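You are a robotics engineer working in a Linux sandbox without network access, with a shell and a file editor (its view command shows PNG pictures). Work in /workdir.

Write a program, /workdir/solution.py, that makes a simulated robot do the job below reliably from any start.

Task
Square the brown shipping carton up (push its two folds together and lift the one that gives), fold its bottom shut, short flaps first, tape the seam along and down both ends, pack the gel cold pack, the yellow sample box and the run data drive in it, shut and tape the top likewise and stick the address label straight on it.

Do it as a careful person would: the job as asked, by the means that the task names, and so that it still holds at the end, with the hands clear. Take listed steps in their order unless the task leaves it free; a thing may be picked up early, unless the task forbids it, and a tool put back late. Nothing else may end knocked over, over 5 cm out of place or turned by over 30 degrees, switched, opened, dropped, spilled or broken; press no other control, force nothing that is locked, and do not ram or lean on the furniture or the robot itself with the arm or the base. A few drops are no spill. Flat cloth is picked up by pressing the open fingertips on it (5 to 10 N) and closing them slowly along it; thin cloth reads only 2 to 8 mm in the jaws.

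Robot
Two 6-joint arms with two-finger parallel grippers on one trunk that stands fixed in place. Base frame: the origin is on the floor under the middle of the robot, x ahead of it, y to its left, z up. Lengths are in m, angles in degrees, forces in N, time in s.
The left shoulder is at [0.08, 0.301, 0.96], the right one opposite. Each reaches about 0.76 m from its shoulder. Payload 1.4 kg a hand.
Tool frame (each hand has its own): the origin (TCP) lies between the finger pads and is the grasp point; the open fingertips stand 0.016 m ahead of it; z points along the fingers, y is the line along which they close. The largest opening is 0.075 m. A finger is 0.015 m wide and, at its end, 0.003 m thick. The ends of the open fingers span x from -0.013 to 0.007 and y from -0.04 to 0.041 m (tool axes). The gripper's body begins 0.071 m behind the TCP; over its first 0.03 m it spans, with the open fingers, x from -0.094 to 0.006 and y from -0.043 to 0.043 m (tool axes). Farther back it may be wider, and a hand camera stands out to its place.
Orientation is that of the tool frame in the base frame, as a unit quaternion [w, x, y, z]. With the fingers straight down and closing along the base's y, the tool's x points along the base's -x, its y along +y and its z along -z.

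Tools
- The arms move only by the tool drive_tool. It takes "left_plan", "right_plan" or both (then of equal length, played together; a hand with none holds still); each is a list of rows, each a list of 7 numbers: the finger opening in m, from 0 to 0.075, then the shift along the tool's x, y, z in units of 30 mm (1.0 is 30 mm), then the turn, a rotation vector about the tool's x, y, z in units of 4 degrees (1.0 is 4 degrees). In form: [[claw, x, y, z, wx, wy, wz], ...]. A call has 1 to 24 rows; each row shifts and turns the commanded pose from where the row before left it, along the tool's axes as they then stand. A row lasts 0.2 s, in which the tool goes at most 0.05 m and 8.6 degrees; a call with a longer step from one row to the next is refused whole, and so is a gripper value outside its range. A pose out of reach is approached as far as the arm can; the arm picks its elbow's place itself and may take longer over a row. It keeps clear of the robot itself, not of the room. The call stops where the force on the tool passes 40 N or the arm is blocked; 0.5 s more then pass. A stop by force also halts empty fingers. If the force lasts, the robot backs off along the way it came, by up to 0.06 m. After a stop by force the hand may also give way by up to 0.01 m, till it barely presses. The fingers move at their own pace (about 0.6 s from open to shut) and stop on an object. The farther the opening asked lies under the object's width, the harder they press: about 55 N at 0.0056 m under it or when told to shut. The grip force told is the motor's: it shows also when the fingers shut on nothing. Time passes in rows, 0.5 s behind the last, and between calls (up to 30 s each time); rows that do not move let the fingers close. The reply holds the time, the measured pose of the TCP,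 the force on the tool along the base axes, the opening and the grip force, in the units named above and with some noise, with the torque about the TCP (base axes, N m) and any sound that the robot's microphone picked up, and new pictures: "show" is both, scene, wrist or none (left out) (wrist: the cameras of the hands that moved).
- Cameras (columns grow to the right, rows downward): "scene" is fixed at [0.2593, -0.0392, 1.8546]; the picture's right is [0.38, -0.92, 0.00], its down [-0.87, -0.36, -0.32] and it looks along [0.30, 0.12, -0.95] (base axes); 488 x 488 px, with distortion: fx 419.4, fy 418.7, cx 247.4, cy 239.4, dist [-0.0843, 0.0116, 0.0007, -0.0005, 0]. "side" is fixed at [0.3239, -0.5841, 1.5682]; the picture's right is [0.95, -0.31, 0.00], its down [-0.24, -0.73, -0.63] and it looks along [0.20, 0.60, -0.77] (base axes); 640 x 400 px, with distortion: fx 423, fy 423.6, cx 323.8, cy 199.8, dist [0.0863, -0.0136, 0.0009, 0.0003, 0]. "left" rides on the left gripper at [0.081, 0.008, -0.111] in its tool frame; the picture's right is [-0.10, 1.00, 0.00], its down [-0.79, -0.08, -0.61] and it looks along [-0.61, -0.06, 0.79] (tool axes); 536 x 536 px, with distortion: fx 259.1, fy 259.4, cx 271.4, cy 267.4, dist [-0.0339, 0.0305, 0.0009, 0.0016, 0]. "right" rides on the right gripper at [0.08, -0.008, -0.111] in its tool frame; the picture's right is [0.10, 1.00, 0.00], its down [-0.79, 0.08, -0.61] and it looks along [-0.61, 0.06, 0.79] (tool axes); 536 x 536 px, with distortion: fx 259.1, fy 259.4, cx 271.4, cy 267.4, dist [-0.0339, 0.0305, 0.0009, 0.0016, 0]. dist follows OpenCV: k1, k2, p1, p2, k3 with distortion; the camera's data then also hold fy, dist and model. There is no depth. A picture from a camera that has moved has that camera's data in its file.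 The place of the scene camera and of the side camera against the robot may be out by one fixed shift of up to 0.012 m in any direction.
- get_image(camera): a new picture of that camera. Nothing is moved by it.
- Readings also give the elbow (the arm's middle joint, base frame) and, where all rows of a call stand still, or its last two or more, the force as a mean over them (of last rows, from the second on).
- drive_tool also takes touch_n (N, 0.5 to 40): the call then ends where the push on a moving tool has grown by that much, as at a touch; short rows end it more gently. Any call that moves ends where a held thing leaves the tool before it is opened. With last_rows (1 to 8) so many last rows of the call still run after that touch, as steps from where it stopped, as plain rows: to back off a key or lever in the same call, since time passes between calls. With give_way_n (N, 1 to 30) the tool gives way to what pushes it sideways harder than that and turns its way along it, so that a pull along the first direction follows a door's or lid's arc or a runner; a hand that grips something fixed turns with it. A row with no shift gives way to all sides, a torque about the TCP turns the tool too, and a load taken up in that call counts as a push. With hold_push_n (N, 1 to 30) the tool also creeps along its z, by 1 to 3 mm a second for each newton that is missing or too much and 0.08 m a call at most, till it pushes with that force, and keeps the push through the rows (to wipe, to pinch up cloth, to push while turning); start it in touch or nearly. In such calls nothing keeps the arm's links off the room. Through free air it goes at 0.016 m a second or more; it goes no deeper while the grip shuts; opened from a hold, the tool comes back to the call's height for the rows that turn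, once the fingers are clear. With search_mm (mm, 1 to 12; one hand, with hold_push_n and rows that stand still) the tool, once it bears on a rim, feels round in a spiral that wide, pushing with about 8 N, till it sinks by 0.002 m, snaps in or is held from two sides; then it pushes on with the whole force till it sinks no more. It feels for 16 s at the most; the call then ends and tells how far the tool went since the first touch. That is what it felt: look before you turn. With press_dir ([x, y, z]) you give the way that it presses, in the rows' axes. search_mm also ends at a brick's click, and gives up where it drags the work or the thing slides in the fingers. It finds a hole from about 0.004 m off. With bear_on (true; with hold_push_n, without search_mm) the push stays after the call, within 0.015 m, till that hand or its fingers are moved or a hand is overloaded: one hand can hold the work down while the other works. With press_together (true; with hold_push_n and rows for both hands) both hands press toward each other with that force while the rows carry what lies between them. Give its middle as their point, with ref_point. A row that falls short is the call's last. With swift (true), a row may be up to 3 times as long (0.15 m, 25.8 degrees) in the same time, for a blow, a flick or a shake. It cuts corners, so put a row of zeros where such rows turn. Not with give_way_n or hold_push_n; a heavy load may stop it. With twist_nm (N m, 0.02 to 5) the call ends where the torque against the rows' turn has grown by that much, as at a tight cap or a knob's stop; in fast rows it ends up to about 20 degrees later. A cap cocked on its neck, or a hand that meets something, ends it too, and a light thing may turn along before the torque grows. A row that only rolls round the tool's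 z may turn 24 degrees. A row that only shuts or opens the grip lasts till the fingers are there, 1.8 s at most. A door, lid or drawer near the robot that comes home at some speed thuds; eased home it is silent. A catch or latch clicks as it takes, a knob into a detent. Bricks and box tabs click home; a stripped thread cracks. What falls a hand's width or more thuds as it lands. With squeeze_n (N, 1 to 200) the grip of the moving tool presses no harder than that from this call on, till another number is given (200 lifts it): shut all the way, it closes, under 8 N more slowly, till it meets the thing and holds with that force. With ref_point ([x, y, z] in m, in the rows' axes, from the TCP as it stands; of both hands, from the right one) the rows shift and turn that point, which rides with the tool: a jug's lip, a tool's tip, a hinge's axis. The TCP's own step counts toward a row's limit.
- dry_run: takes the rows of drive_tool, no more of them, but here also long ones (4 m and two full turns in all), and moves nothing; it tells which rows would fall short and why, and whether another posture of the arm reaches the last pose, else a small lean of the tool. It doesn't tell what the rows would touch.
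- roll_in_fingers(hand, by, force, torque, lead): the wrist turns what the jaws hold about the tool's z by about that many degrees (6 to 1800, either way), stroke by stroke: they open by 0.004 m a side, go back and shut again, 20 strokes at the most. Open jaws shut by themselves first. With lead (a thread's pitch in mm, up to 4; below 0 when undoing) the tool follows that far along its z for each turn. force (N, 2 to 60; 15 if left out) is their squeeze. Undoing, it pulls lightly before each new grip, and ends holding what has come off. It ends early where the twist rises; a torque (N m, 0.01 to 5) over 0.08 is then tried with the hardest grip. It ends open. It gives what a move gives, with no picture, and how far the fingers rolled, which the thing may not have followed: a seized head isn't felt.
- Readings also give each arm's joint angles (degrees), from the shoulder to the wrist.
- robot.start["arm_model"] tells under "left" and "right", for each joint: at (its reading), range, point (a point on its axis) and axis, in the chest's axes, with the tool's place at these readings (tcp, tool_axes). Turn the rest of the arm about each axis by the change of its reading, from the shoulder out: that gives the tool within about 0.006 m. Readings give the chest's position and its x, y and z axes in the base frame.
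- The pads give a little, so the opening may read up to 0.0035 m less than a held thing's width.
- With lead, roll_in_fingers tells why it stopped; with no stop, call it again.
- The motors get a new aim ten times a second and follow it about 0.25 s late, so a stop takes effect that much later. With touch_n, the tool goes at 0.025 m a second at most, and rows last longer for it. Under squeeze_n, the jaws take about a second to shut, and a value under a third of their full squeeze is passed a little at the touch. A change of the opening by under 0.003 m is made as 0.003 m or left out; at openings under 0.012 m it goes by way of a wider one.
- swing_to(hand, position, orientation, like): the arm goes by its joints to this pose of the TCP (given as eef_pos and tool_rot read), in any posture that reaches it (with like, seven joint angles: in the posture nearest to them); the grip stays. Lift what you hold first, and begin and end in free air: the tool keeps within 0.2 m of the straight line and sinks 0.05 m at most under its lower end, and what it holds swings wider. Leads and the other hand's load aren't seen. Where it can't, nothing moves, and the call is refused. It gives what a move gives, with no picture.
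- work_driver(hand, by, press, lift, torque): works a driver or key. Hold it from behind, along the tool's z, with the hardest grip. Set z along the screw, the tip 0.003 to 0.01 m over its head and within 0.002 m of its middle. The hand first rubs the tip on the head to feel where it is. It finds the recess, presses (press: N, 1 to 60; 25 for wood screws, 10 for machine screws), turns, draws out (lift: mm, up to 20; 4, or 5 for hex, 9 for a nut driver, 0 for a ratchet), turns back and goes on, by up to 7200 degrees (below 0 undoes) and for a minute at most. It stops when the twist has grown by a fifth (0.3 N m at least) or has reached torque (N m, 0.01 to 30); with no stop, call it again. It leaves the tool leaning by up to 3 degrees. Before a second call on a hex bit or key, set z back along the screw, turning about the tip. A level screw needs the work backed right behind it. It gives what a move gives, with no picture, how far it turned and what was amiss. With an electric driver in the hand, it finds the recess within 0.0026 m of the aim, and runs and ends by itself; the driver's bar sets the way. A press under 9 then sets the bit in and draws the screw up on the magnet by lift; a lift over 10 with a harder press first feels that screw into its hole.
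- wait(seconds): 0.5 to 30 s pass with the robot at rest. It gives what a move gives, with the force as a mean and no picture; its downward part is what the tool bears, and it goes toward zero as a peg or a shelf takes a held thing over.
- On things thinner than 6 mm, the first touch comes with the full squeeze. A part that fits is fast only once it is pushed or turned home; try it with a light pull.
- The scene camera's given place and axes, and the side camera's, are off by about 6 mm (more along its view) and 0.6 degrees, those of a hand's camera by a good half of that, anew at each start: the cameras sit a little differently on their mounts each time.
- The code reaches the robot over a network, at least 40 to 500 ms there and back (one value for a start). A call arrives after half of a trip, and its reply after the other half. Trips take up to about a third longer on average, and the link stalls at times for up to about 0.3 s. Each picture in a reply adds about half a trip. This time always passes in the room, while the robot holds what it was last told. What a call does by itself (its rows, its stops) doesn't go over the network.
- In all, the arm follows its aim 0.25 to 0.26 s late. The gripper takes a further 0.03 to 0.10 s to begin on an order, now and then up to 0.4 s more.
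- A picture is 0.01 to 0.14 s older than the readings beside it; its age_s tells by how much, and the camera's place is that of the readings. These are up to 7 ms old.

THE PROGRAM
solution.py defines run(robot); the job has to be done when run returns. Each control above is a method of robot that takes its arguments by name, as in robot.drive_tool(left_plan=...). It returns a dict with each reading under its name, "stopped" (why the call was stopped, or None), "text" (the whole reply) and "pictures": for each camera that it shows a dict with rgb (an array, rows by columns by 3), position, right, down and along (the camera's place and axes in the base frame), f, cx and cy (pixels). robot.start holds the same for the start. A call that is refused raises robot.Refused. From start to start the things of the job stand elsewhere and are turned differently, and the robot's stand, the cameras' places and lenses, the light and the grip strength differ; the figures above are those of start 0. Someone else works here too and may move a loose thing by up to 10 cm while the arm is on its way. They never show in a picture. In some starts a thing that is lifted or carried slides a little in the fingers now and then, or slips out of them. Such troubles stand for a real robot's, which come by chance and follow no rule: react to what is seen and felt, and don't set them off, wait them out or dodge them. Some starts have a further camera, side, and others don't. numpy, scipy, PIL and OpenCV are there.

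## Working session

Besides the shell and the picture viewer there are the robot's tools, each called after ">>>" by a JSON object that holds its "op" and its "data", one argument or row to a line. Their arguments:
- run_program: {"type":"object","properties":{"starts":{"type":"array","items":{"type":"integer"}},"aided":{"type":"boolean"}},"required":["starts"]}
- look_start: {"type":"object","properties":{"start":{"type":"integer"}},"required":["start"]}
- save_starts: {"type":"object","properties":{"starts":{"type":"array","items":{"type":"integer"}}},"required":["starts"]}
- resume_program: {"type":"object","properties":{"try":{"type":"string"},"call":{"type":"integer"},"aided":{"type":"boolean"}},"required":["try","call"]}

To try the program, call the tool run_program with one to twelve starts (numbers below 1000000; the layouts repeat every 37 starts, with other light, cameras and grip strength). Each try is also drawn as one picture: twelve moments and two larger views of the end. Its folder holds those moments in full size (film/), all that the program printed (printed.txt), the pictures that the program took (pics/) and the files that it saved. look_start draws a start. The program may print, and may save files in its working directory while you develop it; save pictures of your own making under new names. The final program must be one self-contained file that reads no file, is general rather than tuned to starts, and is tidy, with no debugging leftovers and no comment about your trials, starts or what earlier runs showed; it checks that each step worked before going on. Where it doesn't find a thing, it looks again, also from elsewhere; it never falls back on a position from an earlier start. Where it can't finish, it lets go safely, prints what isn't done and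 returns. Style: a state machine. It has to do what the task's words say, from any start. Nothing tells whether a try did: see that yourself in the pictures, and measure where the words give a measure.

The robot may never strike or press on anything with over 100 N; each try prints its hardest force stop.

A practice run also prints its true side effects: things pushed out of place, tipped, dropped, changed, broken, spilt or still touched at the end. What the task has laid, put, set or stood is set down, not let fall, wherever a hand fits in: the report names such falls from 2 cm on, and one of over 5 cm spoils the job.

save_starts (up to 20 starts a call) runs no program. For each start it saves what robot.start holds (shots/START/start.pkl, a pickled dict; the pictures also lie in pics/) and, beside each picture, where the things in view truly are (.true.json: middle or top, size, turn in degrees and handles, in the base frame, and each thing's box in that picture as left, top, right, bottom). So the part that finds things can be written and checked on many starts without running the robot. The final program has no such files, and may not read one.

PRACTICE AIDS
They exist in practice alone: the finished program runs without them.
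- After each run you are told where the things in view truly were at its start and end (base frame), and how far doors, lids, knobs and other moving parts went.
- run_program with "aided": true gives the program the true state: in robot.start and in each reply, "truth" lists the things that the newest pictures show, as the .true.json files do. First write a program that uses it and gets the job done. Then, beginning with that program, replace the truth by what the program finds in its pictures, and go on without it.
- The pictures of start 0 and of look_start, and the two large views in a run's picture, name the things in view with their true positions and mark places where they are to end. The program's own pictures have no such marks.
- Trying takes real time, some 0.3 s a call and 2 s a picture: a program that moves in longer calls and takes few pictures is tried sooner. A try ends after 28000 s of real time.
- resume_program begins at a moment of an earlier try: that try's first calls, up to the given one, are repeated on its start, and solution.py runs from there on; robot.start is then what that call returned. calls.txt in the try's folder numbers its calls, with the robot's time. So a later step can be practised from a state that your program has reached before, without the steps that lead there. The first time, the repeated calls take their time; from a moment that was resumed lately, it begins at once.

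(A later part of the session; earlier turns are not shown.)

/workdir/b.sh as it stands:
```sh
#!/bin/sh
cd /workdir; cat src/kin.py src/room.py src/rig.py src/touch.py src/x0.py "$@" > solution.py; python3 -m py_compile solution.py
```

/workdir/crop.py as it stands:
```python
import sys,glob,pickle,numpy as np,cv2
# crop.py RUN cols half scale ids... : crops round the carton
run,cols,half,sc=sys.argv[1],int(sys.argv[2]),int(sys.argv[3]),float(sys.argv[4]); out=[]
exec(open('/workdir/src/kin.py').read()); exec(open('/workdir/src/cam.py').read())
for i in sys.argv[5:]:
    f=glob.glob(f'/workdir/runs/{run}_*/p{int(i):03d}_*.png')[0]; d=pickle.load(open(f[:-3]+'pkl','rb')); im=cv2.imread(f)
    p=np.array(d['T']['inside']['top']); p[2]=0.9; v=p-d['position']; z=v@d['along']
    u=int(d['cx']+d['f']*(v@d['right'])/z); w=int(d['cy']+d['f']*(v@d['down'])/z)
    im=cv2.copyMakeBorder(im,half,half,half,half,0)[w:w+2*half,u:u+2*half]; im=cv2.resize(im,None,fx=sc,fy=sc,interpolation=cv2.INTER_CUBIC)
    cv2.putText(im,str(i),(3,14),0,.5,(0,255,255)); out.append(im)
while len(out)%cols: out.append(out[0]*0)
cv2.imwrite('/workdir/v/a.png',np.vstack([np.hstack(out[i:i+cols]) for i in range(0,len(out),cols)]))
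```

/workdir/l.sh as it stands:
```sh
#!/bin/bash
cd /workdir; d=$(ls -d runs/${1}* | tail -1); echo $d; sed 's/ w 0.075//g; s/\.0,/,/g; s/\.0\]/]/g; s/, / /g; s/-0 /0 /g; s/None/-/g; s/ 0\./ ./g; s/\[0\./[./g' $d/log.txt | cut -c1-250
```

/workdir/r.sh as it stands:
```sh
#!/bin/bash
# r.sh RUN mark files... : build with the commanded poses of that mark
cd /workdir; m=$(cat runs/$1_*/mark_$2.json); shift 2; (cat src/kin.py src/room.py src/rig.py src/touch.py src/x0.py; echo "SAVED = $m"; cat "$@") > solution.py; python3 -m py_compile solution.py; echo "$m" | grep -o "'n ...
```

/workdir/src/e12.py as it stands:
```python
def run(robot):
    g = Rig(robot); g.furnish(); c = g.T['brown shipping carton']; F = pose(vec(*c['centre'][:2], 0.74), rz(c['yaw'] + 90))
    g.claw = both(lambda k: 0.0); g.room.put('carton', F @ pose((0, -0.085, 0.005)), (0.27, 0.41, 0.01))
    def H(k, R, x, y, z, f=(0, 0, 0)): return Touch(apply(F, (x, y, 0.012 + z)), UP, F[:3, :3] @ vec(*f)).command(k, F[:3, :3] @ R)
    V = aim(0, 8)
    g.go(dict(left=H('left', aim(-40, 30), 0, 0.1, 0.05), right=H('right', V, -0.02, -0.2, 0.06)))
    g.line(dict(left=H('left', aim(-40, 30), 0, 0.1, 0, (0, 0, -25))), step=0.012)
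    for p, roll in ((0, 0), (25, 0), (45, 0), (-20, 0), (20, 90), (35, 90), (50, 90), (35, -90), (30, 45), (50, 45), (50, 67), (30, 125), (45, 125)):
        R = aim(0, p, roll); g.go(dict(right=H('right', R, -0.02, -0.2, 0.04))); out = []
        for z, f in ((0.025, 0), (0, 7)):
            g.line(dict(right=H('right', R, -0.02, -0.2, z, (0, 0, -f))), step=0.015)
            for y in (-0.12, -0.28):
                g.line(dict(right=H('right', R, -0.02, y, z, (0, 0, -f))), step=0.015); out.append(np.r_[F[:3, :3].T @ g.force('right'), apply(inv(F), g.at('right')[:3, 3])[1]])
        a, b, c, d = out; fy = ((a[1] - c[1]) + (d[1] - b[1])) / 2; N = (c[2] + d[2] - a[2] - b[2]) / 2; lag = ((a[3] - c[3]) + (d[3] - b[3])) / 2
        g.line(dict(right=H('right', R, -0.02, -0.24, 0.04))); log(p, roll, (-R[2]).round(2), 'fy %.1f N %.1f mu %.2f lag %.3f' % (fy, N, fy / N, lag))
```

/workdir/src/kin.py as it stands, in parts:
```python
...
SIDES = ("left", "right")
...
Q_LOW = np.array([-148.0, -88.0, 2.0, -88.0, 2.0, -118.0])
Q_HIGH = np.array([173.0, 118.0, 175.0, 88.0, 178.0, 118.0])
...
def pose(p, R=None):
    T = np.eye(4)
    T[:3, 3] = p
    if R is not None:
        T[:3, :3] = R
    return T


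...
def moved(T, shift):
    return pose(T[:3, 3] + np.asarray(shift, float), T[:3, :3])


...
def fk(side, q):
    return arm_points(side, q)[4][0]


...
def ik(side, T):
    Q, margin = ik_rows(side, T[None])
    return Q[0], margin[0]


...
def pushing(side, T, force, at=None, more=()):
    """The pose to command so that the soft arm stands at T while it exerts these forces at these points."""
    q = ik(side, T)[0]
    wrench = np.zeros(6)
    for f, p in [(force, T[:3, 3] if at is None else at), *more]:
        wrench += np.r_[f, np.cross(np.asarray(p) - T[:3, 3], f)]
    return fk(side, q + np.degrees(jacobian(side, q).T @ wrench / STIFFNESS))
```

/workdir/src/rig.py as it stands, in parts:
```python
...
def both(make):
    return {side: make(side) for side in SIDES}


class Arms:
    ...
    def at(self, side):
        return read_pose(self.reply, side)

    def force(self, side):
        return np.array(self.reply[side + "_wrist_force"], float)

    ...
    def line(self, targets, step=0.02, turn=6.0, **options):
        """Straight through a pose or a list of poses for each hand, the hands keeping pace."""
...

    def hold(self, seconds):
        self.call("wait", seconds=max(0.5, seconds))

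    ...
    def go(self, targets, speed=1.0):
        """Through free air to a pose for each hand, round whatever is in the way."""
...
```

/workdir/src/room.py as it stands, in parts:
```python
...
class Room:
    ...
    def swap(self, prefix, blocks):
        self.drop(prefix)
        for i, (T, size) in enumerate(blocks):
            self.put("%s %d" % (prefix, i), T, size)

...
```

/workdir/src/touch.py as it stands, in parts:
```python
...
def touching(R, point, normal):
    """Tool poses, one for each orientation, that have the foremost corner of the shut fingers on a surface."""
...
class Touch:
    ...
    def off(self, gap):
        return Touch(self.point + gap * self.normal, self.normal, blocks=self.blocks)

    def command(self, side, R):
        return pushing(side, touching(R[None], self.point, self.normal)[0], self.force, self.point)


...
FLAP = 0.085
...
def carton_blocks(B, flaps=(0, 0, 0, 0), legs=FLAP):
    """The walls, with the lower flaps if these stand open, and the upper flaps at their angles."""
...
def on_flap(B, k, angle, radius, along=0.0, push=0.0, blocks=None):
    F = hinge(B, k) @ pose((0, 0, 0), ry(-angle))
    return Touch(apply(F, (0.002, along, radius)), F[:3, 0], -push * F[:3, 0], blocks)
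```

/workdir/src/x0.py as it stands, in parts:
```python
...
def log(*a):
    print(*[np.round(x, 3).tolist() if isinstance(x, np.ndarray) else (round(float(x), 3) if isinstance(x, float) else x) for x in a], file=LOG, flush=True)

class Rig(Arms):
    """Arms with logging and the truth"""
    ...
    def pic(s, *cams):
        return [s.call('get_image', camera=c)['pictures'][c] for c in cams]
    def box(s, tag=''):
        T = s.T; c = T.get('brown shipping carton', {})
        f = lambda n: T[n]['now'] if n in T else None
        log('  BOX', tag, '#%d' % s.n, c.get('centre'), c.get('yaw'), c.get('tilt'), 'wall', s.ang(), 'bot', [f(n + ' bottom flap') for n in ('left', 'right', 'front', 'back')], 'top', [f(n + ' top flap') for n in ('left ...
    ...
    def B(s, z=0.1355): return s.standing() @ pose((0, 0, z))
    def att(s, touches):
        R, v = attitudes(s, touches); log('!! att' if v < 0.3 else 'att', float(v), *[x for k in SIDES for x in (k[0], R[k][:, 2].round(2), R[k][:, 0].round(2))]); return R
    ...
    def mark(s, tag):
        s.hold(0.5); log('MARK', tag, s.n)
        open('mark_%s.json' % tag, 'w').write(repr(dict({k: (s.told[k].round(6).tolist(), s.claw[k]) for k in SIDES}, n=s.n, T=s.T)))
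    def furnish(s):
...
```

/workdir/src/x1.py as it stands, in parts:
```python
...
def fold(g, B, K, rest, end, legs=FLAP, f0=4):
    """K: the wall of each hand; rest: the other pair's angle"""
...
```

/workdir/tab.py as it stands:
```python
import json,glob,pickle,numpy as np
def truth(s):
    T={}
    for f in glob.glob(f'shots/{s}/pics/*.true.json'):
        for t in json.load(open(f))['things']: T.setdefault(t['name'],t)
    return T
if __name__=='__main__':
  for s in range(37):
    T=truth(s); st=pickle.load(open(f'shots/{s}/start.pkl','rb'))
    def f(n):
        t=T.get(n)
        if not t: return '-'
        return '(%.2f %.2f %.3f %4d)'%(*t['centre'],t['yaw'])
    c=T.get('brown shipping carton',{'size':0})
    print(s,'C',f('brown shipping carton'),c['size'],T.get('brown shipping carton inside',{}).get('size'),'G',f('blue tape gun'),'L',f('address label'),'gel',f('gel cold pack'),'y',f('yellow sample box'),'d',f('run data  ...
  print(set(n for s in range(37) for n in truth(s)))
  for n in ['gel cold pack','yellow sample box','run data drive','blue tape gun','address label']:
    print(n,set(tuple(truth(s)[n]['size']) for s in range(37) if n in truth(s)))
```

```bash
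cd /workdir && cat src/e9.py src/e11.py src/e7.py src/e10.py src/cam.py; ls runs
```

```text
def run(robot):
    g = Rig(robot); g.furnish()
    S = g.standing(); g.room.put('box', S @ pose((0, 0, 0.135)), (0.18, 0.25, 0.27))
    def tip(side, inward, h, lean, fin=0, fdown=0):
        s = SIGN[side]; p = apply(S, vec(0, s * (0.1205 - inward), 0.1825 + h))
        return pushing(side, tip_at(p, S[:3, :3] @ axes([0.3 * sin(lean), -s * sin(lean), -cos(lean)], [0, s, -1])), S[:3, :3] @ vec(0, -s * fin, -fdown), p)
    for k in SIDES:
        o = other_side(k); S = g.standing(); g.room.put('box', S @ pose((0, 0, 0.135)), (0.18, 0.25, 0.27))
        g.go({k: tip(k, -0.035, 0.065, 60), o: tip(o, -0.035, -0.012, 60)})
        g.line({k: tip(k, -0.006, 0.065, 60), o: tip(o, -0.006, -0.012, 60)})
        for inw, h, lean, fi, fd in ((0.02, 0.062, 58, 4, 0), (0.045, 0.048, 50, 4, 2), (0.058, 0.025, 42, 2, 4), (0.06, 0.004, 35, 0, 4), (0.053, -0.022, 25, -1, 4), (0.04, -0.042, 15, -2, 4), (0.03, -0.052, 12, -3, 4)):
            g.line({k: tip(k, inw, h, lean, fi, fd), o: tip(o, -0.006, -0.012, 60, max(fi, 0))}, step=0.012); g.stat('in'); g.pic('side'); g.box(h)
        g.hold(2)
        g.line({k: [tip(k, 0.05, 0, 25), tip(k, 0.03, 0.06, 40)], o: tip(o, -0.035, -0.012, 60)}, step=0.015); g.pic('side'); g.box('free')
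        g.line({k: tip(k, -0.04, 0.1, 50)})
    g.hold(5); g.pic('side', 'scene'); g.box('later')
    g.mark('short')

def run(robot):
    g = Rig(robot); g.furnish(); B = g.B(); K = dict(left=1, right=3)
    bl = lambda a: carton_blocks(B, [0, a, 0, a])
    P = lambda k, a, f=0, r=0.05: on_flap(B, K[k], a, r, 0, f, bl(a))
    R = g.att(both(lambda k: [P(k, 60).off(0.03), P(k, 60), P(k, 90), P(k, 125)])); g.room.swap('carton', bl(60))
    g.go(both(lambda k: P(k, 60).off(0.03).command(k, R[k])))
    for top, f, t in ((115, 4, 2), (135, 6, 2), (150, 8, 2), (150, 8, 10), (150, 8, 30)):
        g.line(both(lambda k: [P(k, a, f).command(k, R[k]) for a in np.linspace(70, top, 5)]), step=0.012); g.hold(t); g.stat('in'); g.pic('scene'); g.box((top, t))
        g.line(both(lambda k: [P(k, a).off(0.01).command(k, R[k]) for a in (100, 80, 60)]), step=0.02); g.pic('scene'); g.box('free')
    g.hold(10); g.pic('scene'); g.box('later')
    g.mark('over')

def run(robot):
    g = Rig(robot); g.furnish(); F = g.lying(); B0 = F @ pose((0, 0, 0.089)); g.room.put('box', B0, (0.27, 0.25, 0.18))
    T = g.at('left'); g.line(dict(left=[moved(T, (0, 0, 0.02)), moved(T, (-0.05, 0, 0.05))]))
    def hand(side, x, z, gap=0, f=0, fz=0, pitch=25):
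        s = SIGN[side]; p = apply(F, [x, s * (0.128 + gap), z])
        return pushing(side, tip_at(p, F[:3, :3] @ rx(-s * 45) @ ry(180 - pitch)), F[:3, :3] @ vec(0, -s * f, fz), p)
    x0 = -0.03
    g.go(both(lambda k: hand(k, x0, 0.089, 0.03)))
    g.line(both(lambda k: [hand(k, x0, 0.089), hand(k, x0, 0.089, 0, 5)]), step=0.01); g.stat('held'); g.pic('side'); g.box()
    for z in (0.11, 0.13, 0.15, 0.17, 0.19, 0.21):
        g.line(both(lambda k: hand(k, x0, z, 0, 5, 0.5)), step=0.01); g.stat('z'); g.pic('side'); g.box()
    g.mark('hang')

def run(robot):
    g = Rig(robot); g.furnish()
    shift(g, g.B(), pose((0.45, 0.03, 0.8755), rz(35)), [0] * 4); g.pic('scene'); g.box('yawed'); g.mark('yawed')
    fold(g, g.B(), dict(left=1, right=3), 0, 140); g.mark('short')
    fold(g, g.B(), dict(left=0, right=2), 90, 90, f0=5.5); g.mark('long')


class Camera:
    """A picture with its lens and its place in the base frame."""

    def __init__(self, pic):
        self.rgb = np.asarray(pic["rgb"])
        self.h, self.w = self.rgb.shape[:2]
        R = np.column_stack([pic["right"], pic["down"], pic["along"]]).astype(float)
        u, _, vt = np.linalg.svd(R)
        self.T = pose(np.asarray(pic["position"], float), u @ vt)
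        self.K = np.array([[pic["f"], 0, pic["cx"]], [0, pic.get("fy", pic["f"]), pic["cy"]], [0, 0, 1.0]])
        self.dist = np.asarray(pic.get("dist", np.zeros(5)), float)

    def project(self, points, T=None):
        """Pixels of base-frame points, and which of them lie inside the picture."""
        p = apply(inv(self.T if T is None else T), points)
        z = np.maximum(p[..., 2], 1e-4)
        x, y = np.clip(p[..., 0] / z, -3, 3), np.clip(p[..., 1] / z, -3, 3)
        k1, k2, p1, p2, k3 = self.dist
        r2 = x * x + y * y
        gain = 1 + r2 * (k1 + r2 * (k2 + r2 * k3))
        u = self.K[0, 0] * (x * gain + 2 * p1 * x * y + p2 * (r2 + 2 * x * x)) + self.K[0, 2]
        v = self.K[1, 1] * (y * gain + p1 * (r2 + 2 * y * y) + 2 * p2 * x * y) + self.K[1, 2]
        widest = 1.5 * (self.w ** 2 + self.h ** 2) / (2 * self.K[0, 0]) ** 2
        seen = (p[..., 2] > 0.01) & (r2 < widest) & (u >= 0) & (v >= 0) & (u <= self.w - 1) & (v <= self.h - 1)
        return np.stack([u, v], -1), seen

    def rays(self, pixels):
        pixels = np.asarray(pixels, float).reshape(-1, 1, 2)
        n = cv2.undistortPoints(pixels, self.K, self.dist).reshape(-1, 2)
        d = np.column_stack([n, np.ones(len(n))]) @ self.T[:3, :3].T
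        return d / np.linalg.norm(d, axis=1, keepdims=True)

    def on_level(self, pixels, z):
        d = self.rays(pixels)
        return self.T[:3, 3] + d * ((z - self.T[2, 3]) / d[:, 2])[:, None]

    def sample(self, points, image=None):
        """Colours at a two-dimensional array of points."""
        uv, seen = self.project(points)
        uv = np.clip(uv, -10, 2000).astype(np.float32)
        return cv2.remap(self.rgb if image is None else image, uv[..., 0], uv[..., 1], cv2.INTER_LINEAR), seen
003_start0
004_start32
005_start30
006_start3
007_start32
008_start3
009_start22
010_start22
011_start22
012_start22
013_start22
014_start22
015_start22
016_start3
017_start3
018_start3
019_start3
020_start3
021_start3
022_start3
023_start3
024_start3
025_start3
026_start3
027_start3
028_start3
029_start3
```

View /workdir/start0/pics/000_scene.png

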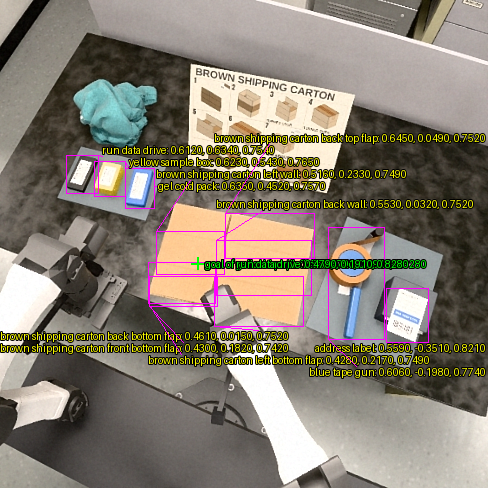

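```bash
cd /workdir && ./b.sh src/e12.py && python3 mock.py 9
```

```text
sim time 220
!! margin #92 right -18.47 [12.0, 15.0, 145.0, -9.0, 97.0, 136.0]
!! margin #93 right -18.47 [12.0, 19.0, 146.0, -14.0, 97.0, 136.0]
!! margin #94 right -32.234 [28.0, 23.0, 138.0, -8.0, 104.0, 150.0]
!! margin #95 right -29.904 [25.0, 22.0, 140.0, -9.0, 103.0, 148.0]
!! margin #96 right -17.918 [12.0, 27.0, 147.0, -17.0, 97.0, 136.0]
!! margin #97 right -31.682 [28.0, 31.0, 140.0, -11.0, 103.0, 150.0]
!! margin #98 right -29.383 [25.0, 30.0, 141.0, -12.0, 102.0, 147.0]
!! margin #99 right -10.93 [4.0, 14.0, 147.0, -11.0, 92.0, 129.0]
!! margin #100 right -17.827 [14.0, 21.0, 158.0, -43.0, 101.0, 136.0]
!! margin #101 right -17.827 [14.0, 27.0, 158.0, -48.0, 101.0, 136.0]
!! margin #102 right -30.958 [31.0, 28.0, 149.0, -38.0, 112.0, 149.0]
!! margin #103 right -28.719 [28.0, 28.0, 151.0, -40.0, 110.0, 147.0]
!! margin #104 right -17.045 [14.0, 38.0, 158.0, -52.0, 100.0, 135.0]
!! margin #105 right -30.176 [31.0, 38.0, 150.0, -41.0, 111.0, 148.0]
!! margin #106 right -28.004 [28.0, 38.0, 151.0, -43.0, 109.0, 146.0]
!! margin #107 right -10.701 [4.0, 21.0, 160.0, -45.0, 94.0, 129.0]solution.py:628: RuntimeWarning: invalid value encountered in scalar divide
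  g.line(dict(right=H('right', R, -0.02, -0.24, 0.04))); log(p, roll, (-R[2]).round(2), 'fy %.1f N %.1f mu %.2f lag %.3f' % (fy, N, fy / N, lag))
```

```bash
cd /workdir && sed -i 's/, (30, 125), (45, 125))/)/' src/e12.py && ./b.sh src/e12.py && python3 mock.py 9 2>/dev/null
```

```text
sim time 188
ok
```

>>> {"op": "run_program", "data": {
  "starts": [9],
  "aided": true
}}

```text
start 9: the program ran to its end; ended at 203 s after 91 calls; force stops 0; side effects: none; picture: runs/030_start9/film.png
truly, at the start (base frame, m): brown shipping carton middle [0.45, -0.016, 0.742], turned -91.0 degrees; gel cold pack middle [0.51, 0.203, 0.757], turned 25.0 degrees; brown shipping carton inside top [0.406, -0.015, 0.828], turned -91.0 degrees; yellow sample box middle [0.481, 0.29, 0.765], turned 21.0 degrees; run data drive middle [0.453, 0.378, 0.754], turned 17.0 degrees; address label middle [0.33, -0.529, 0.821], turned -94.0 degrees; brown shipping carton back bottom flap middle [0.353, -0.184, 0.752], turned to 0.0 degrees (shut 90.0, open 0.0); brown shipping carton front bottom flap middle [0.356, -0.014, 0.742], turned to 0.0 degrees (shut 90.0, open 0.0); brown shipping carton left bottom flap middle [0.361, 0.021, 0.749], turned to 0.0 degrees (shut 90.0, open 0.0); brown shipping carton back wall middle [0.447, -0.185, 0.752], turned to 178.0 degrees (shut 90.0, open 0.0); brown shipping carton left wall middle [0.451, 0.019, 0.749], turned to 2.0 degrees (shut 90.0, open 0.0); brown shipping carton back top flap middle [0.54, -0.187, 0.752], turned to 0.0 degrees (shut 90.0, open 0.0); brown shipping carton front top flap middle [0.544, -0.018, 0.742], turned to 0.0 degrees (shut 90.0, open 0.0); brown shipping carton left top flap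 middle [0.541, 0.018, 0.749], turned to 0.0 degrees (shut 90.0, open 0.0); blue tape gun middle [0.384, -0.378, 0.774], turned 6.0 degrees; outgoing goods board middle [0.481, 0.29, 0.742], turned 18.0 degrees
truly, at the end (base frame, m): brown shipping carton middle [0.461, -0.069, 0.742], turned -80.0 degrees; gel cold pack middle [0.51, 0.203, 0.757], turned 25.0 degrees; brown shipping carton inside top [0.417, -0.077, 0.829], turned -80.0 degrees; yellow sample box middle [0.481, 0.29, 0.765], turned 21.0 degrees; run data drive middle [0.453, 0.378, 0.754], turned 17.0 degrees; address label middle [0.33, -0.529, 0.821], turned -94.0 degrees; brown shipping carton back bottom flap middle [0.397, -0.253, 0.752], turned to -0.2 degrees (shut 90.0, open 0.0); brown shipping carton back wall middle [0.49, -0.237, 0.752], turned to 178.0 degrees (shut 90.0, open 0.0); brown shipping carton left wall middle [0.454, -0.035, 0.749], turned to 2.0 degrees (shut 90.0, open 0.0); brown shipping carton left bottom flap middle [0.366, -0.05, 0.749], turned to -0.0 degrees (shut 90.0, open 0.0); brown shipping carton left top flap middle [0.543, -0.019, 0.749], turned to 0.0 degrees (shut 90.0, open 0.0); blue tape gun middle [0.389, -0.433, 0.774], turned 4.0 degrees; brown shipping carton back top flap middle [0.582, -0.221, 0.752], turned to -0.0 degrees (shut 90.0, open 0.0); brown shipping carton front bottom flap middle [0.368, -0.086, 0.742], turned to 0.2 degrees (shut 90.0, open 0.0); outgoing goods board middle [0.481, 0.29, 0.742], turned 18.0 degrees; brown shipping carton front top flap middle [0.553, -0.053, 0.742], turned to 0.0 degrees (shut 90.0, open 0.0)
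truly, parts that move: brown shipping carton back bottom flap turns from 90 (shut) to 0 (open) degrees: 0 at the start, -0.2 to 0.4 on the way, -0.2 at the end; brown shipping carton front bottom flap turns from 90 (shut) to 0 (open) degrees: 0 at the start, 0 to 0.2 on the way, 0.2 at the end; brown shipping carton left bottom flap turns from 90 (shut) to 0 (open) degrees: 0 at the start, 0 to 0 on the way, -0 at the end; brown shipping carton back wall turns from 90 (shut) to 0 (open) degrees: 178 at the start, 178 to 178 on the way, 178 at the end; brown shipping carton left wall turns from 90 (shut) to 0 (open) degrees: 2 at the start, 2 to 2.1 on the way, 2 at the end; brown shipping carton back top flap turns from 90 (shut) to 0 (open) degrees: 0 at the start, 0 to 0 on the way, -0 at the end; brown shipping carton front top flap turns from 90 (shut) to 0 (open) degrees: 0 at the start, 0 to 0 on the way, 0 at the end; brown shipping carton left top flap turns from 90 (shut) to 0 (open) degrees: 0 at the start, 0 to 0 on the way, 0 at the end
```

```bash
cd /workdir && ./l.sh
```

```text
runs/030_start9
0 0 [0 0 1] fy 4.9 N 8.0 mu .61 lag .033
25 0 [.42 0 .91] fy 3.9 N 5.5 mu .72 lag .032
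45 0 [.71 0 .71] fy 1.0 N 3.3 mu .30 lag .002
-20 0 [-0.34 0 .94] fy 4.4 N 7.9 mu .55 lag .031
20 90 [0 -0.34 .94] fy 3.6 N 5.0 mu .71 lag .023
35 90 [0 -0.57 .82] fy 3.2 N 4.4 mu .74 lag .023
50 90 [0 -0.77 .64] fy .2 N 1.1 mu .19 lag .010
35 -90 [0 .57 .82] fy 2.7 N 4.0 mu .68 lag .021
30 45 [.35 -0.35 .87] fy 3.2 N 5.8 mu .55 lag .021
50 45 [.54 -0.54 .64] fy .1 N 1.2 mu .05 lag .004
50 67 [.3 -0.71 .64] fy 1.0 N 2.1 mu .47 lag .008
```

```bash
cd /workdir
cat > src/e13.py <<'E'

def run(robot):
    g = Rig(robot); g.furnish(); g.pic('scene', 'side'); g.box()
    fold(g, g.B(), dict(left=0, right=2), 92, 90, f0=6); g.pic('side'); g.mark('long')
E
./r.sh 027 yawed src/x1.py src/e13.py && python3 mock.py 3 v | cut -c1-200 | grep -v BOX | head -50; cat src/e5.py src/e6.py | cut -c1-260
```

```text
'n': 180
sim time 28
att 0.904 l [0.31, -0.81, -0.5] [-0.72, -0.54, 0.43] r [0.24, 0.91, -0.34] [-0.41, -0.22, -0.88]
(6, 15, 51) #188 l [0.538, 0.129, 0.997] F [-1.0, -0.0, 0.0] w 0.0 r [0.443, 0.012, 0.971] F [0.0, -0.0, -0.0] w 0.0
(6, 15, 50) #191 l [0.535, 0.125, 0.967] F [-1.0, -0.0, 0.0] w 0.0 r [0.451, 0.019, 0.992] F [0.0, -0.0, -0.0] w 0.0
att 1.153 l [0.25, -0.43, -0.87] [-0.22, -0.9, 0.38] r [0.05, 0.76, -0.64] [-0.88, -0.26, -0.38]
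45 #195 l [0.513, 0.116, 0.954] F [-1.0, -0.0, 0.0] w 0.0 r [0.466, 0.034, 0.953] F [0.0, -0.0, -0.0] w 0.0
60 #197 l [0.507, 0.113, 0.938] F [-1.0, -0.0, 0.0] w 0.0 r [0.471, 0.038, 0.934] F [0.0, -0.0, -0.0] w 0.0
75 #199 l [0.505, 0.109, 0.924] F [-1.0, -0.0, 0.0] w 0.0 r [0.48, 0.041, 0.918] F [0.0, -0.0, -0.0] w 0.0
90 #201 l [0.508, 0.114, 0.909] F [-1.0, -0.0, 0.0] w 0.0 r [0.478, 0.04, 0.901] F [0.0, -0.0, -0.0] w 0.0
MARK long 203


def run(robot):
    g = Rig(robot); opening(g)
    if g.ang() < 20: return
    F = lying(g)
    def pin(F, x, y, z, f=(0, 0, 0)):
        p = apply(F, [x, y, z]); return pushing('left', tipat(p, F[:3, :3] @ axes([1, 0, -0.9], [0, 1, 0])), F[:3, :3] @ vec(*f), p)
    g.go(left=pin(F, -0.19, 0.05, 0.2)); g.line(left=[pin(F, -0.16, 0.0, 0.04), pin(F, -0.115, 0.0, 0.02), pin(F, -0.115, 0.0, 0.005, (0, 0, -10))], step=0.015)
    g.pic('side'); g.box('pinned')
    F = lying(g)
    def W(a, off=0, f=0):
        c, s = math.cos(math.radians(a)), math.sin(math.radians(a)); n = vec(0, s, c)
        p = apply(F, vec(-0.01, -0.118, 0.004) + 0.14 * vec(0, -c, s) - (0.006 + off) * n)
        return pushing('right', tipat(p, F[:3, :3] @ rx(np.interp(a, [40, 90, 150], [55, 50, 25])) @ ry(172)), F[:3, :3] @ (f * n), p)
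    for top in (90, 120, 140, 150, 160):
        a0 = g.ang()
        g.line(right=W(a0, 0.03))
        g.line(right=[W(a, 0, 2) for a in np.linspace(a0, top, 6)], step=0.012); held = g.ang(); f = g.r['right_wrist_force']
        g.line(right=[W(a, 0.02) for a in np.linspace(top, a0, 6)], step=0.015); g.pic('side'); log('#%d' % g.n, 'held', held, f, 'free', g.ang())
    robot.wait(seconds=10); g.n += 1; g.pic('side'); g.box(); robot.wait(seconds=0.5); log(g.n + 1); pickle.dump(g.cmd, open('cmd.pkl', 'wb'))

def run(robot):
    g = Rig(robot); g.furnish(); F = g.lying(); B0 = F @ pose((0, 0, 0.089)); g.room.put('box', B0, (0.27, 0.25, 0.18))
    T = g.at('left'); g.line(dict(left=[moved(T, (0, 0, 0.02)), moved(T, (-0.05, 0, 0.05))]))
    carry(g, turning(B0, pose((0.43, 0.025, 0.875), rz(2) @ ry(90)))); g.pic('side', 'scene'); g.box(); log(g.boxframe())
    g.mark('stand')
```

>>> {"op": "resume_program", "data": {
  "try": "027_start3",
  "call": 180,
  "aided": true
}}

```text
start 3: the program ran to its end; ended at 420 s after 35 calls; force stops 0; side effects: parcel back bottom is still touched; parcel front bottom is still touched; picture: runs/031_start3/film.png
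truly, at the start (base frame, m): brown shipping carton middle [0.489, 0.168, 0.742], turned -91.0 degrees; gel cold pack middle [0.426, 0.609, 0.757], turned -134.0 degrees; brown shipping carton inside top [0.444, 0.168, 0.828], turned -91.0 degrees; yellow sample box middle [0.485, 0.538, 0.765], turned -137.0 degrees; run data drive middle [0.544, 0.467, 0.754], turned -141.0 degrees; address label middle [0.391, -0.358, 0.821], turned -88.0 degrees; brown shipping carton back bottom flap middle [0.392, -0.001, 0.752], turned to 0.0 degrees (shut 90.0, open 0.0); brown shipping carton right bottom flap middle [0.396, -0.036, 0.745], turned to -0.0 degrees (shut 90.0, open 0.0); brown shipping carton front bottom flap middle [0.395, 0.169, 0.742], turned to 0.0 degrees (shut 90.0, open 0.0); brown shipping carton back wall middle [0.486, -0.002, 0.752], turned to 178.0 degrees (shut 90.0, open 0.0); brown shipping carton left bottom flap middle [0.399, 0.204, 0.749], turned to 0.0 degrees (shut 90.0, open 0.0); blue tape gun middle [0.43, -0.203, 0.774], turned 12.0 degrees; brown shipping carton left wall middle [0.489, 0.203, 0.749], turned to 2.0 degrees (shut 90.0, open 0.0); brown shipping carton back top flap middle [0.58, -0.004, 0.752], turned to 0.0 degrees (shut 90.0, open 0.0); outgoing goods board middle [0.485, 0.538, 0.742], turned -140.0 degrees; brown shipping carton front top flap middle [0.583, 0.166, 0.742], turned to 0.0 degrees (shut 90.0, open 0.0)
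truly, at the end (base frame, m): brown shipping carton middle [0.428, 0.031, 0.876], turned -52.0 degrees; gel cold pack middle [0.426, 0.609, 0.757], turned -134.0 degrees; brown shipping carton inside top [0.496, 0.085, 0.921], turned -52.0 degrees; yellow sample box middle [0.485, 0.538, 0.765], turned -137.0 degrees; run data drive middle [0.544, 0.467, 0.754], turned -141.0 degrees; address label middle [0.391, -0.358, 0.821], turned -88.0 degrees; brown shipping carton front bottom flap middle [0.462, 0.058, 0.935], turned to 79.6 degrees (shut 90.0, open 0.0); brown shipping carton back bottom flap middle [0.551, 0.121, 0.964], turned to 30.3 degrees (shut 90.0, open 0.0); brown shipping carton back wall middle [0.568, 0.134, 0.876], turned to 92.3 degrees (shut 90.0, open 0.0); brown shipping carton right bottom flap middle [0.549, 0.022, 0.924], turned to 88.7 degrees (shut 90.0, open 0.0); brown shipping carton left bottom flap middle [0.448, 0.144, 0.916], turned to 100.1 degrees (shut 90.0, open 0.0); brown shipping carton right wall middle [0.574, -0.013, 0.876], turned to 87.7 degrees (shut 90.0, open 0.0); brown shipping carton left wall middle [0.423, 0.178, 0.876], turned to 87.7 degrees (shut 90.0, open 0.0); brown shipping carton front top flap middle [0.428, 0.031, 0.783], turned to -0.8 degrees (shut 90.0, open 0.0); brown shipping carton back top flap middle [0.566, 0.132, 0.783], turned to 3.9 degrees (shut 90.0, open 0.0); brown shipping carton right top flap middle [0.574, -0.013, 0.786], turned to -0.0 degrees (shut 90.0, open 0.0)
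truly, parts that move: brown shipping carton back bottom flap turns from 90 (shut) to 0 (open) degrees: 0 at the start, -0.9 to 37.5 on the way, 30.3 at the end; brown shipping carton right bottom flap turns from 90 (shut) to 0 (open) degrees: -0 at the start, -0 to 102.7 on the way, 88.7 at the end; brown shipping carton front bottom flap turns from 90 (shut) to 0 (open) degrees: 0 at the start, -0.2 to 79.6 on the way, 79.6 at the end; brown shipping carton back wall turns from 90 (shut) to 0 (open) degrees: 178 at the start, 92.3 to 178 on the way, 92.3 at the end; brown shipping carton left bottom flap turns from 90 (shut) to 0 (open) degrees: 0 at the start, 0 to 102.6 on the way, 100.1 at the end; brown shipping carton left wall turns from 90 (shut) to 0 (open) degrees: 2 at the start, 2 to 87.7 on the way, 87.7 at the end; brown shipping carton back top flap turns from 90 (shut) to 0 (open) degrees: 0 at the start, -0.9 to 4 on the way, 3.9 at the end; brown shipping carton front top flap turns from 90 (shut) to 0 (open) degrees: 0 at the start, -0.9 to 2.1 on the way, -0.8 at the end
```

```bash
cd /workdir && ./l.sh; sed -n '/^def run/,$p' runs/013_start22/solution.py | cut -c1-260; grep -n "def \|^class" runs/013_start22/solution.py | tail -30
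```

```text
runs/031_start3
  BOX  #182 [.437 .024 .876] -47.0 90 wall 87.7 bot [100.3 89 -0.2 -0.9] top [0 0 -0.5 .6]
att .904 l [.31 -0.81 -0.5] [-0.72 -0.54 .43] r [.24 .91 -0.34] [-0.41 -0.22 -0.88]
(6 15 16) #188 l [.554 .145 .994] F [3 3 -0] w .0 r [.432 .006 .963] F [-6 -4 0] w .0
  BOX  #188 [.431 .019 .876] -47.0 90 wall 87.7 bot [100.2 88.7 6.4 7.3] top [0 0 .2 .9]
(6 31.001267965870795 21) #190 l [.548 .139 .993] F [7 5 2] w .0 r [.431 .006 .962] F [-6 -4 0] w .0
  BOX  #190 [.43 .019 .876] -47.0 90 wall 87.7 bot [100.2 88.7 6.5 12.1] top [0 0 1.1 -0]
(7.5 35.888832524320044 23) #192 l [.546 .137 .991] F [7 6 5] w .0 r [.429 .007 .962] F [-6 -4 1] w .0
  BOX  #192 [.429 .018 .876] -47.0 90 wall 87.7 bot [100.2 88.7 7.2 14.2] top [0 0 1.9 -0.8]
(9 38.26233973077799 28) #194 l [.544 .133 .987] F [8 7 6] w .0 r [.43 .008 .964] F [-4 -4 2] w .0
  BOX  #194 [.429 .017 .876] -48.0 90 wall 87.7 bot [100.2 88.7 8.6 19.8] top [0 0 2.1 -0.9]
(10.5 43.46837284602161 42) #196 l [.535 .124 .979] F [6 6 7] w .0 r [.43 .008 .964] F [-5 -4 0] w .0
  BOX  #196 [.429 .017 .876] -48.0 90 wall 87.7 bot [100.2 88.7 8.6 37.5] top [0 0 2.1 -0.9]
(6 15 15) #199 l [.554 .143 .966] F [6 5 1] w .0 r [.44 .014 .99] F [-7 -4 -0] w .0
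  BOX  #199 [.431 .02 .881] -48.0 91 wall 87.7 bot [100.2 88.7 11.1 20.5] top [0 0 1.4 .1]
(6 29.57034403410556 28) #201 l [.555 .143 .966] F [4 4 0] w .0 r [.451 .026 .984] F [-6 -6 1] w .0
  BOX  #201 [.428 .03 .876] -51.0 90 wall 87.7 bot [100.2 88.7 23.2 22.6] top [0 0 1.3 .2]
(6 42.512222543485144 36) #203 l [.558 .145 .966] F [6 4 1] w .0 r [.46 .034 .98] F [-7 -6 3] w .0
  BOX  #203 [.431 .032 .876] -51.0 90 wall 87.7 bot [100.2 88.7 31.9 23.1] top [0 0 0 2]
att 1.138 l [.25 -0.43 -0.87] [-0.22 -0.9 .38] r [.05 .76 -0.64] [-0.88 -0.26 -0.38]
45 #207 l [.546 .138 .976] F [5 6 5] w .0 r [.447 .026 .969] F [-5 -6 4] w .0
  BOX  #207 [.429 .031 .876] -52.0 90 wall 87.7 bot [100.1 88.7 34 31.5] top [0 0 -0.9 4]
60 #209 l [.549 .134 .972] F [5 6 8] w .0 r [.455 .032 .959] F [-9 -5 5] w .0
  BOX  #209 [.428 .031 .876] -52.0 90 wall 87.7 bot [100.1 88.7 53.5 32.4] top [0 0 -0.7 3.9]
75 #211 l [.555 .13 .966] F [6 7 7] w .0 r [.46 .036 .948] F [-10 -8 6] w .0
  BOX  #211 [.429 .031 .876] -52.0 90 wall 87.7 bot [100.1 88.7 71.9 31.2] top [0 0 -0.8 4]
90 #213 l [.562 .131 .957] F [7 5 8] w .0 r [.461 .037 .944] F [-1 -6 10] w .0
  BOX  #213 [.428 .031 .876] -52.0 90 wall 87.7 bot [100.1 88.7 79.5 30.3] top [0 0 -0.8 3.9]
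MARK long 215
def run(robot):
    g = Rig(robot); g.claw['left'] = 0.0; g.claw['right'] = 0.06
    g.go(left=pose((0.25, 0.45, 0.95), tool(0, 10)), right=pose((0.3, -0.2, 0.95), tool(0, 0))); g.pic('side')
    G = gunframe(g); A = pose((0.012, 0, -0.008), axes([0, 0, -1], [-1, 0, 0])); B = pose((0.03, 0, -0.008), axes([0, 0, -1], [1, 0, 0]))
    g.go(right=moved(G @ A, (0, 0, 0.08))); g.line(right=G @ A, step=0.012); g.stat('at', ['right']); g.pic('right')
    g.grip('right', 0); g.stat('shut', ['right']); gunlog(g); log(g.r['right_finger_force'])
    g.line(right=moved(G @ A, (0, 0, 0.12)), step=0.012); g.pic('side', 'right'); g.stat('up', ['right'], True); gunlog(g)
    G2 = pose((0.36, -0.02, 0.774 + 0.006), rz(125))
    g.go(right=moved(G2 @ A, (0, 0, 0.12))); g.line(right=G2 @ A, step=0.012); g.grip('right', 0.06); g.line(right=moved(G2 @ A, (0, 0, 0.1))); g.pic('side'); gunlog(g)
    t = g.T['blue tape gun']; d = np.array(t['centre']) - t['handles'][0]; G = pose(t['handles'][0], rz(math.degrees(math.atan2(d[1], d[0])) - 10.4))
    if abs(G[1, 3] - G2[1, 3]) > 0.05: G = G2
    g.go(right=moved(G @ B, (0, 0, 0.1))); g.line(right=G @ B, step=0.012); g.stat('at', ['right']); g.pic('right')
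    g.grip('right', 0); g.stat('shut', ['right']); gunlog(g)
    g.line(right=moved(G @ B, (0, 0, 0.2)), step=0.015); g.pic('side'); g.stat('up', ['right'], True); gunlog(g)
    g.go(right=pose((0.33, 0.0, 1.08), axes([1, 1, -0.3], [-1, 1, -0.2])))
    g.go(right=pose((0.38, 0.0, 1.06), axes([1, 0, 0], [0, 0, -1]))); g.pic('side', 'right', 'scene'); g.stat('level', ['right'], True); gunlog(g)
    robot.wait(seconds=0.5); log(g.n + 1, g.cmd)
104:def ik(side, T):
128:def jacobian(side, q):
139:def pushing(side, T, force, at=None):
149:def log(*a):
152:def read_pose(r, side):
156:def read_q(r, side):
159:class Rig:
160:    def __init__(s, robot):
165:    def take(s, r):
167:    def at(s, side): return read_pose(s.r, side)
168:    def rows(s, side, poses):
176:    def play(s, paths, **kw):
202:    def stat(s, tag='', sides=SIDES, dq=False):
204:    def go(s, **targets):
212:    def line(s, step=0.02, turn=6, opts={}, **targets):
222:    def grip(s, side, w, **kw):
225:    def pic(s, *cams):
233:    def box(s, tag=''):
237:    def ang(s):
239:    def flat(s):
243:def shifted(F, d): return F @ pose(d)
244:def moved(T, d): return pose(T[:3, 3] + np.array(d, float), T[:3, :3])
245:def tipat(p, R, off=(0, 0, 0.016)): return pose(np.array(p, float) - R @ np.array(off, float), R)
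246:def tool(yaw, pitch, roll=0): return rz(yaw) @ ry(180 - pitch) @ rz(roll)
249:def quat(R):
252:def sync(g, side, T):
254:def lying(g):
258:def gunframe(g):
260:def gunlog(g, tag=''):
263:def run(robot):
```

```bash
cd /workdir && ls runs/031_start3/*.png | tr '\n' ' '; python3 crop.py 031 4 110 1.3 2 7 10 11 12 13 14 15
```

```text
runs/031_start3/film.png runs/031_start3/p001_scene.png runs/031_start3/p002_side.png runs/031_start3/p003_scene.png runs/031_start3/p004_scene.png runs/031_start3/p005_scene.png runs/031_start3/p006_scene.png runs/031_start3/p007_scene.png runs/031_start3/p008_scene.png runs/031_start3/p009_scene.png runs/031_start3/p010_scene.png runs/031_start3/p011_scene.png runs/031_start3/p012_scene.png runs/031_start3/p013_scene.png runs/031_start3/p014_scene.png runs/031_start3/p015_side.png 
```

View /workdir/v/a.png

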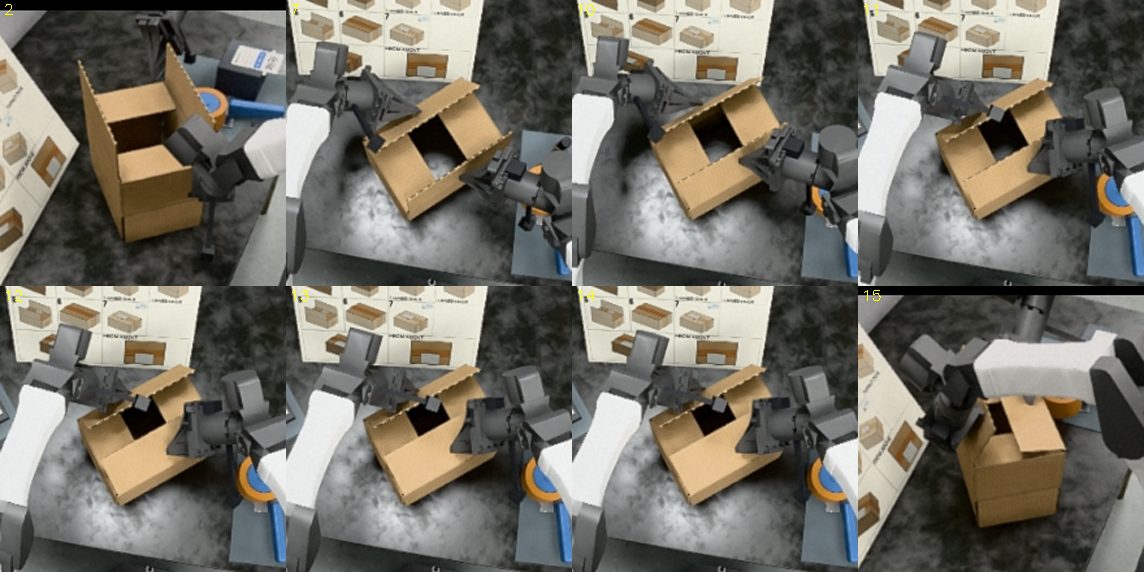

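```bash
cd /workdir && python3 - <<'E'
s=open('src/rig.py').read()
s=s.replace('''    def hold(self, seconds):''','''    def leading(self, side, T, way=None, limit=0.0):
        """The command that brings the soft arm to T under its present load, pushing along a way up to a limit."""
        now = self.at(side)
        if way is not None:
            give = (pushing(side, now, way)[:3, 3] - now[:3, 3]) @ way
            spare = (limit + self.force(side) @ way) * give
            T = moved(T, way * min(0.0, spare - (T[:3, 3] - now[:3, 3]) @ way))
        lag = ik(side, self.told[side])[0] - ik(side, now)[0]
        return fk(side, np.clip(ik(side, T)[0] + lag, Q_LOW, Q_HIGH))

    def track(self, targets, ways=None, limit=0.0, within=0.005, tries=1, step=0.015):
        """Bring the hands to these poses as the readings have them. Gives what is left of the way for each."""
        for _ in range(tries):
            self.line({side: self.leading(side, T, ways and ways.get(side), limit) for side, T in targets.items()}, step)
            left = {side: T[:3, 3] - self.at(side)[:3, 3] for side, T in targets.items()}
            if max(np.linalg.norm(v) for v in left.values()) < within:
                break
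        return left

    def hold(self, seconds):''')
open('src/rig.py','w').write(s)
s=open('src/touch.py').read()
s=s.replace('''    def command(self, side, R):
        return pushing(side, touching(R[None], self.point, self.normal)[0], self.force, self.point)''','''    def pose(self, R):
        return touching(R[None], self.point, self.normal)[0]

    def command(self, side, R):
        return pushing(side, self.pose(R), self.force, self.point)''')
open('src/touch.py','w').write(s)
E
cat > src/e13.py <<'E'

def fold(g, B, K, rest, end, legs=FLAP):
    def bl(a):
        fl = [rest] * 4
        for k in SIDES: fl[K[k]] = a
        return carton_blocks(B, fl, legs)
    P = lambda k, a: on_flap(B, K[k], a, np.interp(a, [0, 30, 90, 130], [0.07, 0.064, 0.06, 0.05]), 0, 0, bl(a))
    R = g.att(both(lambda k: [P(k, 0).off(0.03), P(k, 0), P(k, 45), P(k, 90)]))
    g.room.swap('carton', bl(0)); g.claw = both(lambda k: 0.0)
    g.go(both(lambda k: P(k, 0).off(0.03).pose(R[k])))
    g.track(both(lambda k: P(k, 0).off(0.008).pose(R[k])), tries=2)
    for a in range(10, end + 1, 10):
        for i in range(3):
            e = g.track(both(lambda k: P(k, a).pose(R[k])), both(lambda k: -P(k, a).normal), 16)
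            g.pic('scene'); log(a, *[x for k in SIDES for x in (B[:3, :3].T @ e[k], (B[:3, :3].T @ g.force(k)).round())]); g.box()
            if max(np.linalg.norm(v) for v in e.values()) < 0.012: break
    g.pic('side')
    g.line(both(lambda k: [P(k, a).off(0.005).command(k, R[k]) for a in (70, 50)] + [P(k, 50).off(0.04).command(k, R[k])]), step=0.02); g.pic('scene'); g.box('free')

def run(robot):
    g = Rig(robot); g.furnish()
    fold(g, g.B(), dict(left=0, right=2), 92, 90); g.pic('side'); g.mark('long')
E
./r.sh 027 yawed src/e13.py && python3 mock.py 3 v | cut -c1-200 | grep -v BOX | head -8
```

```text
'n': 180
sim time 20
att 0.929 l [0.26, -0.72, -0.64] [0.44, 0.68, -0.59] r [0.25, 0.72, -0.64] [-0.52, -0.46, -0.72]
10 [-0.0, 0.0, -0.0] [-1.0, 0.0, 0.0] [0.0, 0.0, 0.0] [0.0, -0.0, -0.0]
20 [-0.0, 0.0, -0.0] [-1.0, 0.0, 0.0] [-0.0, 0.0, 0.0] [0.0, -0.0, -0.0]
30 [-0.0, 0.0, -0.0] [-1.0, 0.0, 0.0] [-0.0, 0.0, 0.0] [0.0, -0.0, -0.0]
40 [-0.0, 0.0, -0.0] [-1.0, 0.0, 0.0] [0.0, 0.0, 0.0] [0.0, -0.0, -0.0]
50 [0.0, 0.0, -0.0] [-1.0, 0.0, 0.0] [0.0, 0.0, 0.0] [0.0, -0.0, -0.0]
60 [0.0, 0.0, -0.0] [-1.0, 0.0, 0.0] [-0.0, 0.0, 0.0] [0.0, -0.0, -0.0]
```

>>> {"op": "resume_program", "data": {
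  "try": "027_start3",
  "call": 180,
  "aided": true
}}

```text
start 3: the program ran to its end; ended at 412 s after 37 calls; force stops 0; side effects: none; picture: runs/032_start3/film.png
truly, at the start (base frame, m): brown shipping carton middle [0.489, 0.168, 0.742], turned -91.0 degrees; gel cold pack middle [0.426, 0.609, 0.757], turned -134.0 degrees; brown shipping carton inside top [0.444, 0.168, 0.828], turned -91.0 degrees; yellow sample box middle [0.485, 0.538, 0.765], turned -137.0 degrees; run data drive middle [0.544, 0.467, 0.754], turned -141.0 degrees; address label middle [0.391, -0.358, 0.821], turned -88.0 degrees; brown shipping carton back bottom flap middle [0.392, -0.001, 0.752], turned to 0.0 degrees (shut 90.0, open 0.0); brown shipping carton right bottom flap middle [0.396, -0.036, 0.745], turned to -0.0 degrees (shut 90.0, open 0.0); brown shipping carton front bottom flap middle [0.395, 0.169, 0.742], turned to 0.0 degrees (shut 90.0, open 0.0); brown shipping carton back wall middle [0.486, -0.002, 0.752], turned to 178.0 degrees (shut 90.0, open 0.0); brown shipping carton left bottom flap middle [0.399, 0.204, 0.749], turned to 0.0 degrees (shut 90.0, open 0.0); blue tape gun middle [0.43, -0.203, 0.774], turned 12.0 degrees; brown shipping carton left wall middle [0.489, 0.203, 0.749], turned to 2.0 degrees (shut 90.0, open 0.0); brown shipping carton back top flap middle [0.58, -0.004, 0.752], turned to 0.0 degrees (shut 90.0, open 0.0); outgoing goods board middle [0.485, 0.538, 0.742], turned -140.0 degrees; brown shipping carton front top flap middle [0.583, 0.166, 0.742], turned to 0.0 degrees (shut 90.0, open 0.0)
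truly, at the end (base frame, m): brown shipping carton middle [0.439, 0.025, 0.876], turned -47.0 degrees; gel cold pack middle [0.426, 0.609, 0.757], turned -134.0 degrees; brown shipping carton inside top [0.502, 0.085, 0.921], turned -47.0 degrees; yellow sample box middle [0.485, 0.538, 0.765], turned -137.0 degrees; run data drive middle [0.544, 0.467, 0.754], turned -141.0 degrees; address label middle [0.391, -0.358, 0.821], turned -88.0 degrees; brown shipping carton back bottom flap middle [0.545, 0.116, 0.953], turned to 52.4 degrees (shut 90.0, open 0.0); brown shipping carton front bottom flap middle [0.462, 0.047, 0.957], turned to 46.7 degrees (shut 90.0, open 0.0); brown shipping carton back wall middle [0.57, 0.14, 0.876], turned to 92.3 degrees (shut 90.0, open 0.0); brown shipping carton left bottom flap middle [0.449, 0.139, 0.916], turned to 100.2 degrees (shut 90.0, open 0.0); brown shipping carton right bottom flap middle [0.56, 0.026, 0.924], turned to 89.4 degrees (shut 90.0, open 0.0); brown shipping carton left wall middle [0.421, 0.171, 0.876], turned to 87.7 degrees (shut 90.0, open 0.0); brown shipping carton right wall middle [0.588, -0.006, 0.876], turned to 87.7 degrees (shut 90.0, open 0.0); brown shipping carton back top flap middle [0.568, 0.139, 0.783], turned to 2.2 degrees (shut 90.0, open 0.0); brown shipping carton front top flap middle [0.44, 0.026, 0.783], turned to 1.7 degrees (shut 90.0, open 0.0); brown shipping carton left top flap middle [0.421, 0.171, 0.787], turned to 0.0 degrees (shut 90.0, open 0.0)
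truly, parts that move: brown shipping carton back bottom flap turns from 90 (shut) to 0 (open) degrees: 0 at the start, -0.9 to 90.3 on the way, 52.4 at the end; brown shipping carton right bottom flap turns from 90 (shut) to 0 (open) degrees: -0 at the start, -0 to 90 on the way, 89.4 at the end; brown shipping carton front bottom flap turns from 90 (shut) to 0 (open) degrees: 0 at the start, -0.2 to 87.7 on the way, 46.7 at the end; brown shipping carton back wall turns from 90 (shut) to 0 (open) degrees: 178 at the start, 92.1 to 178 on the way, 92.3 at the end; brown shipping carton left bottom flap turns from 90 (shut) to 0 (open) degrees: 0 at the start, 0 to 100.3 on the way, 100.2 at the end; brown shipping carton left wall turns from 90 (shut) to 0 (open) degrees: 2 at the start, 2 to 87.9 on the way, 87.7 at the end; brown shipping carton back top flap turns from 90 (shut) to 0 (open) degrees: 0 at the start, 0 to 6.1 on the way, 2.2 at the end; brown shipping carton front top flap turns from 90 (shut) to 0 (open) degrees: 0 at the start, -0.5 to 4.2 on the way, 1.7 at the end
```

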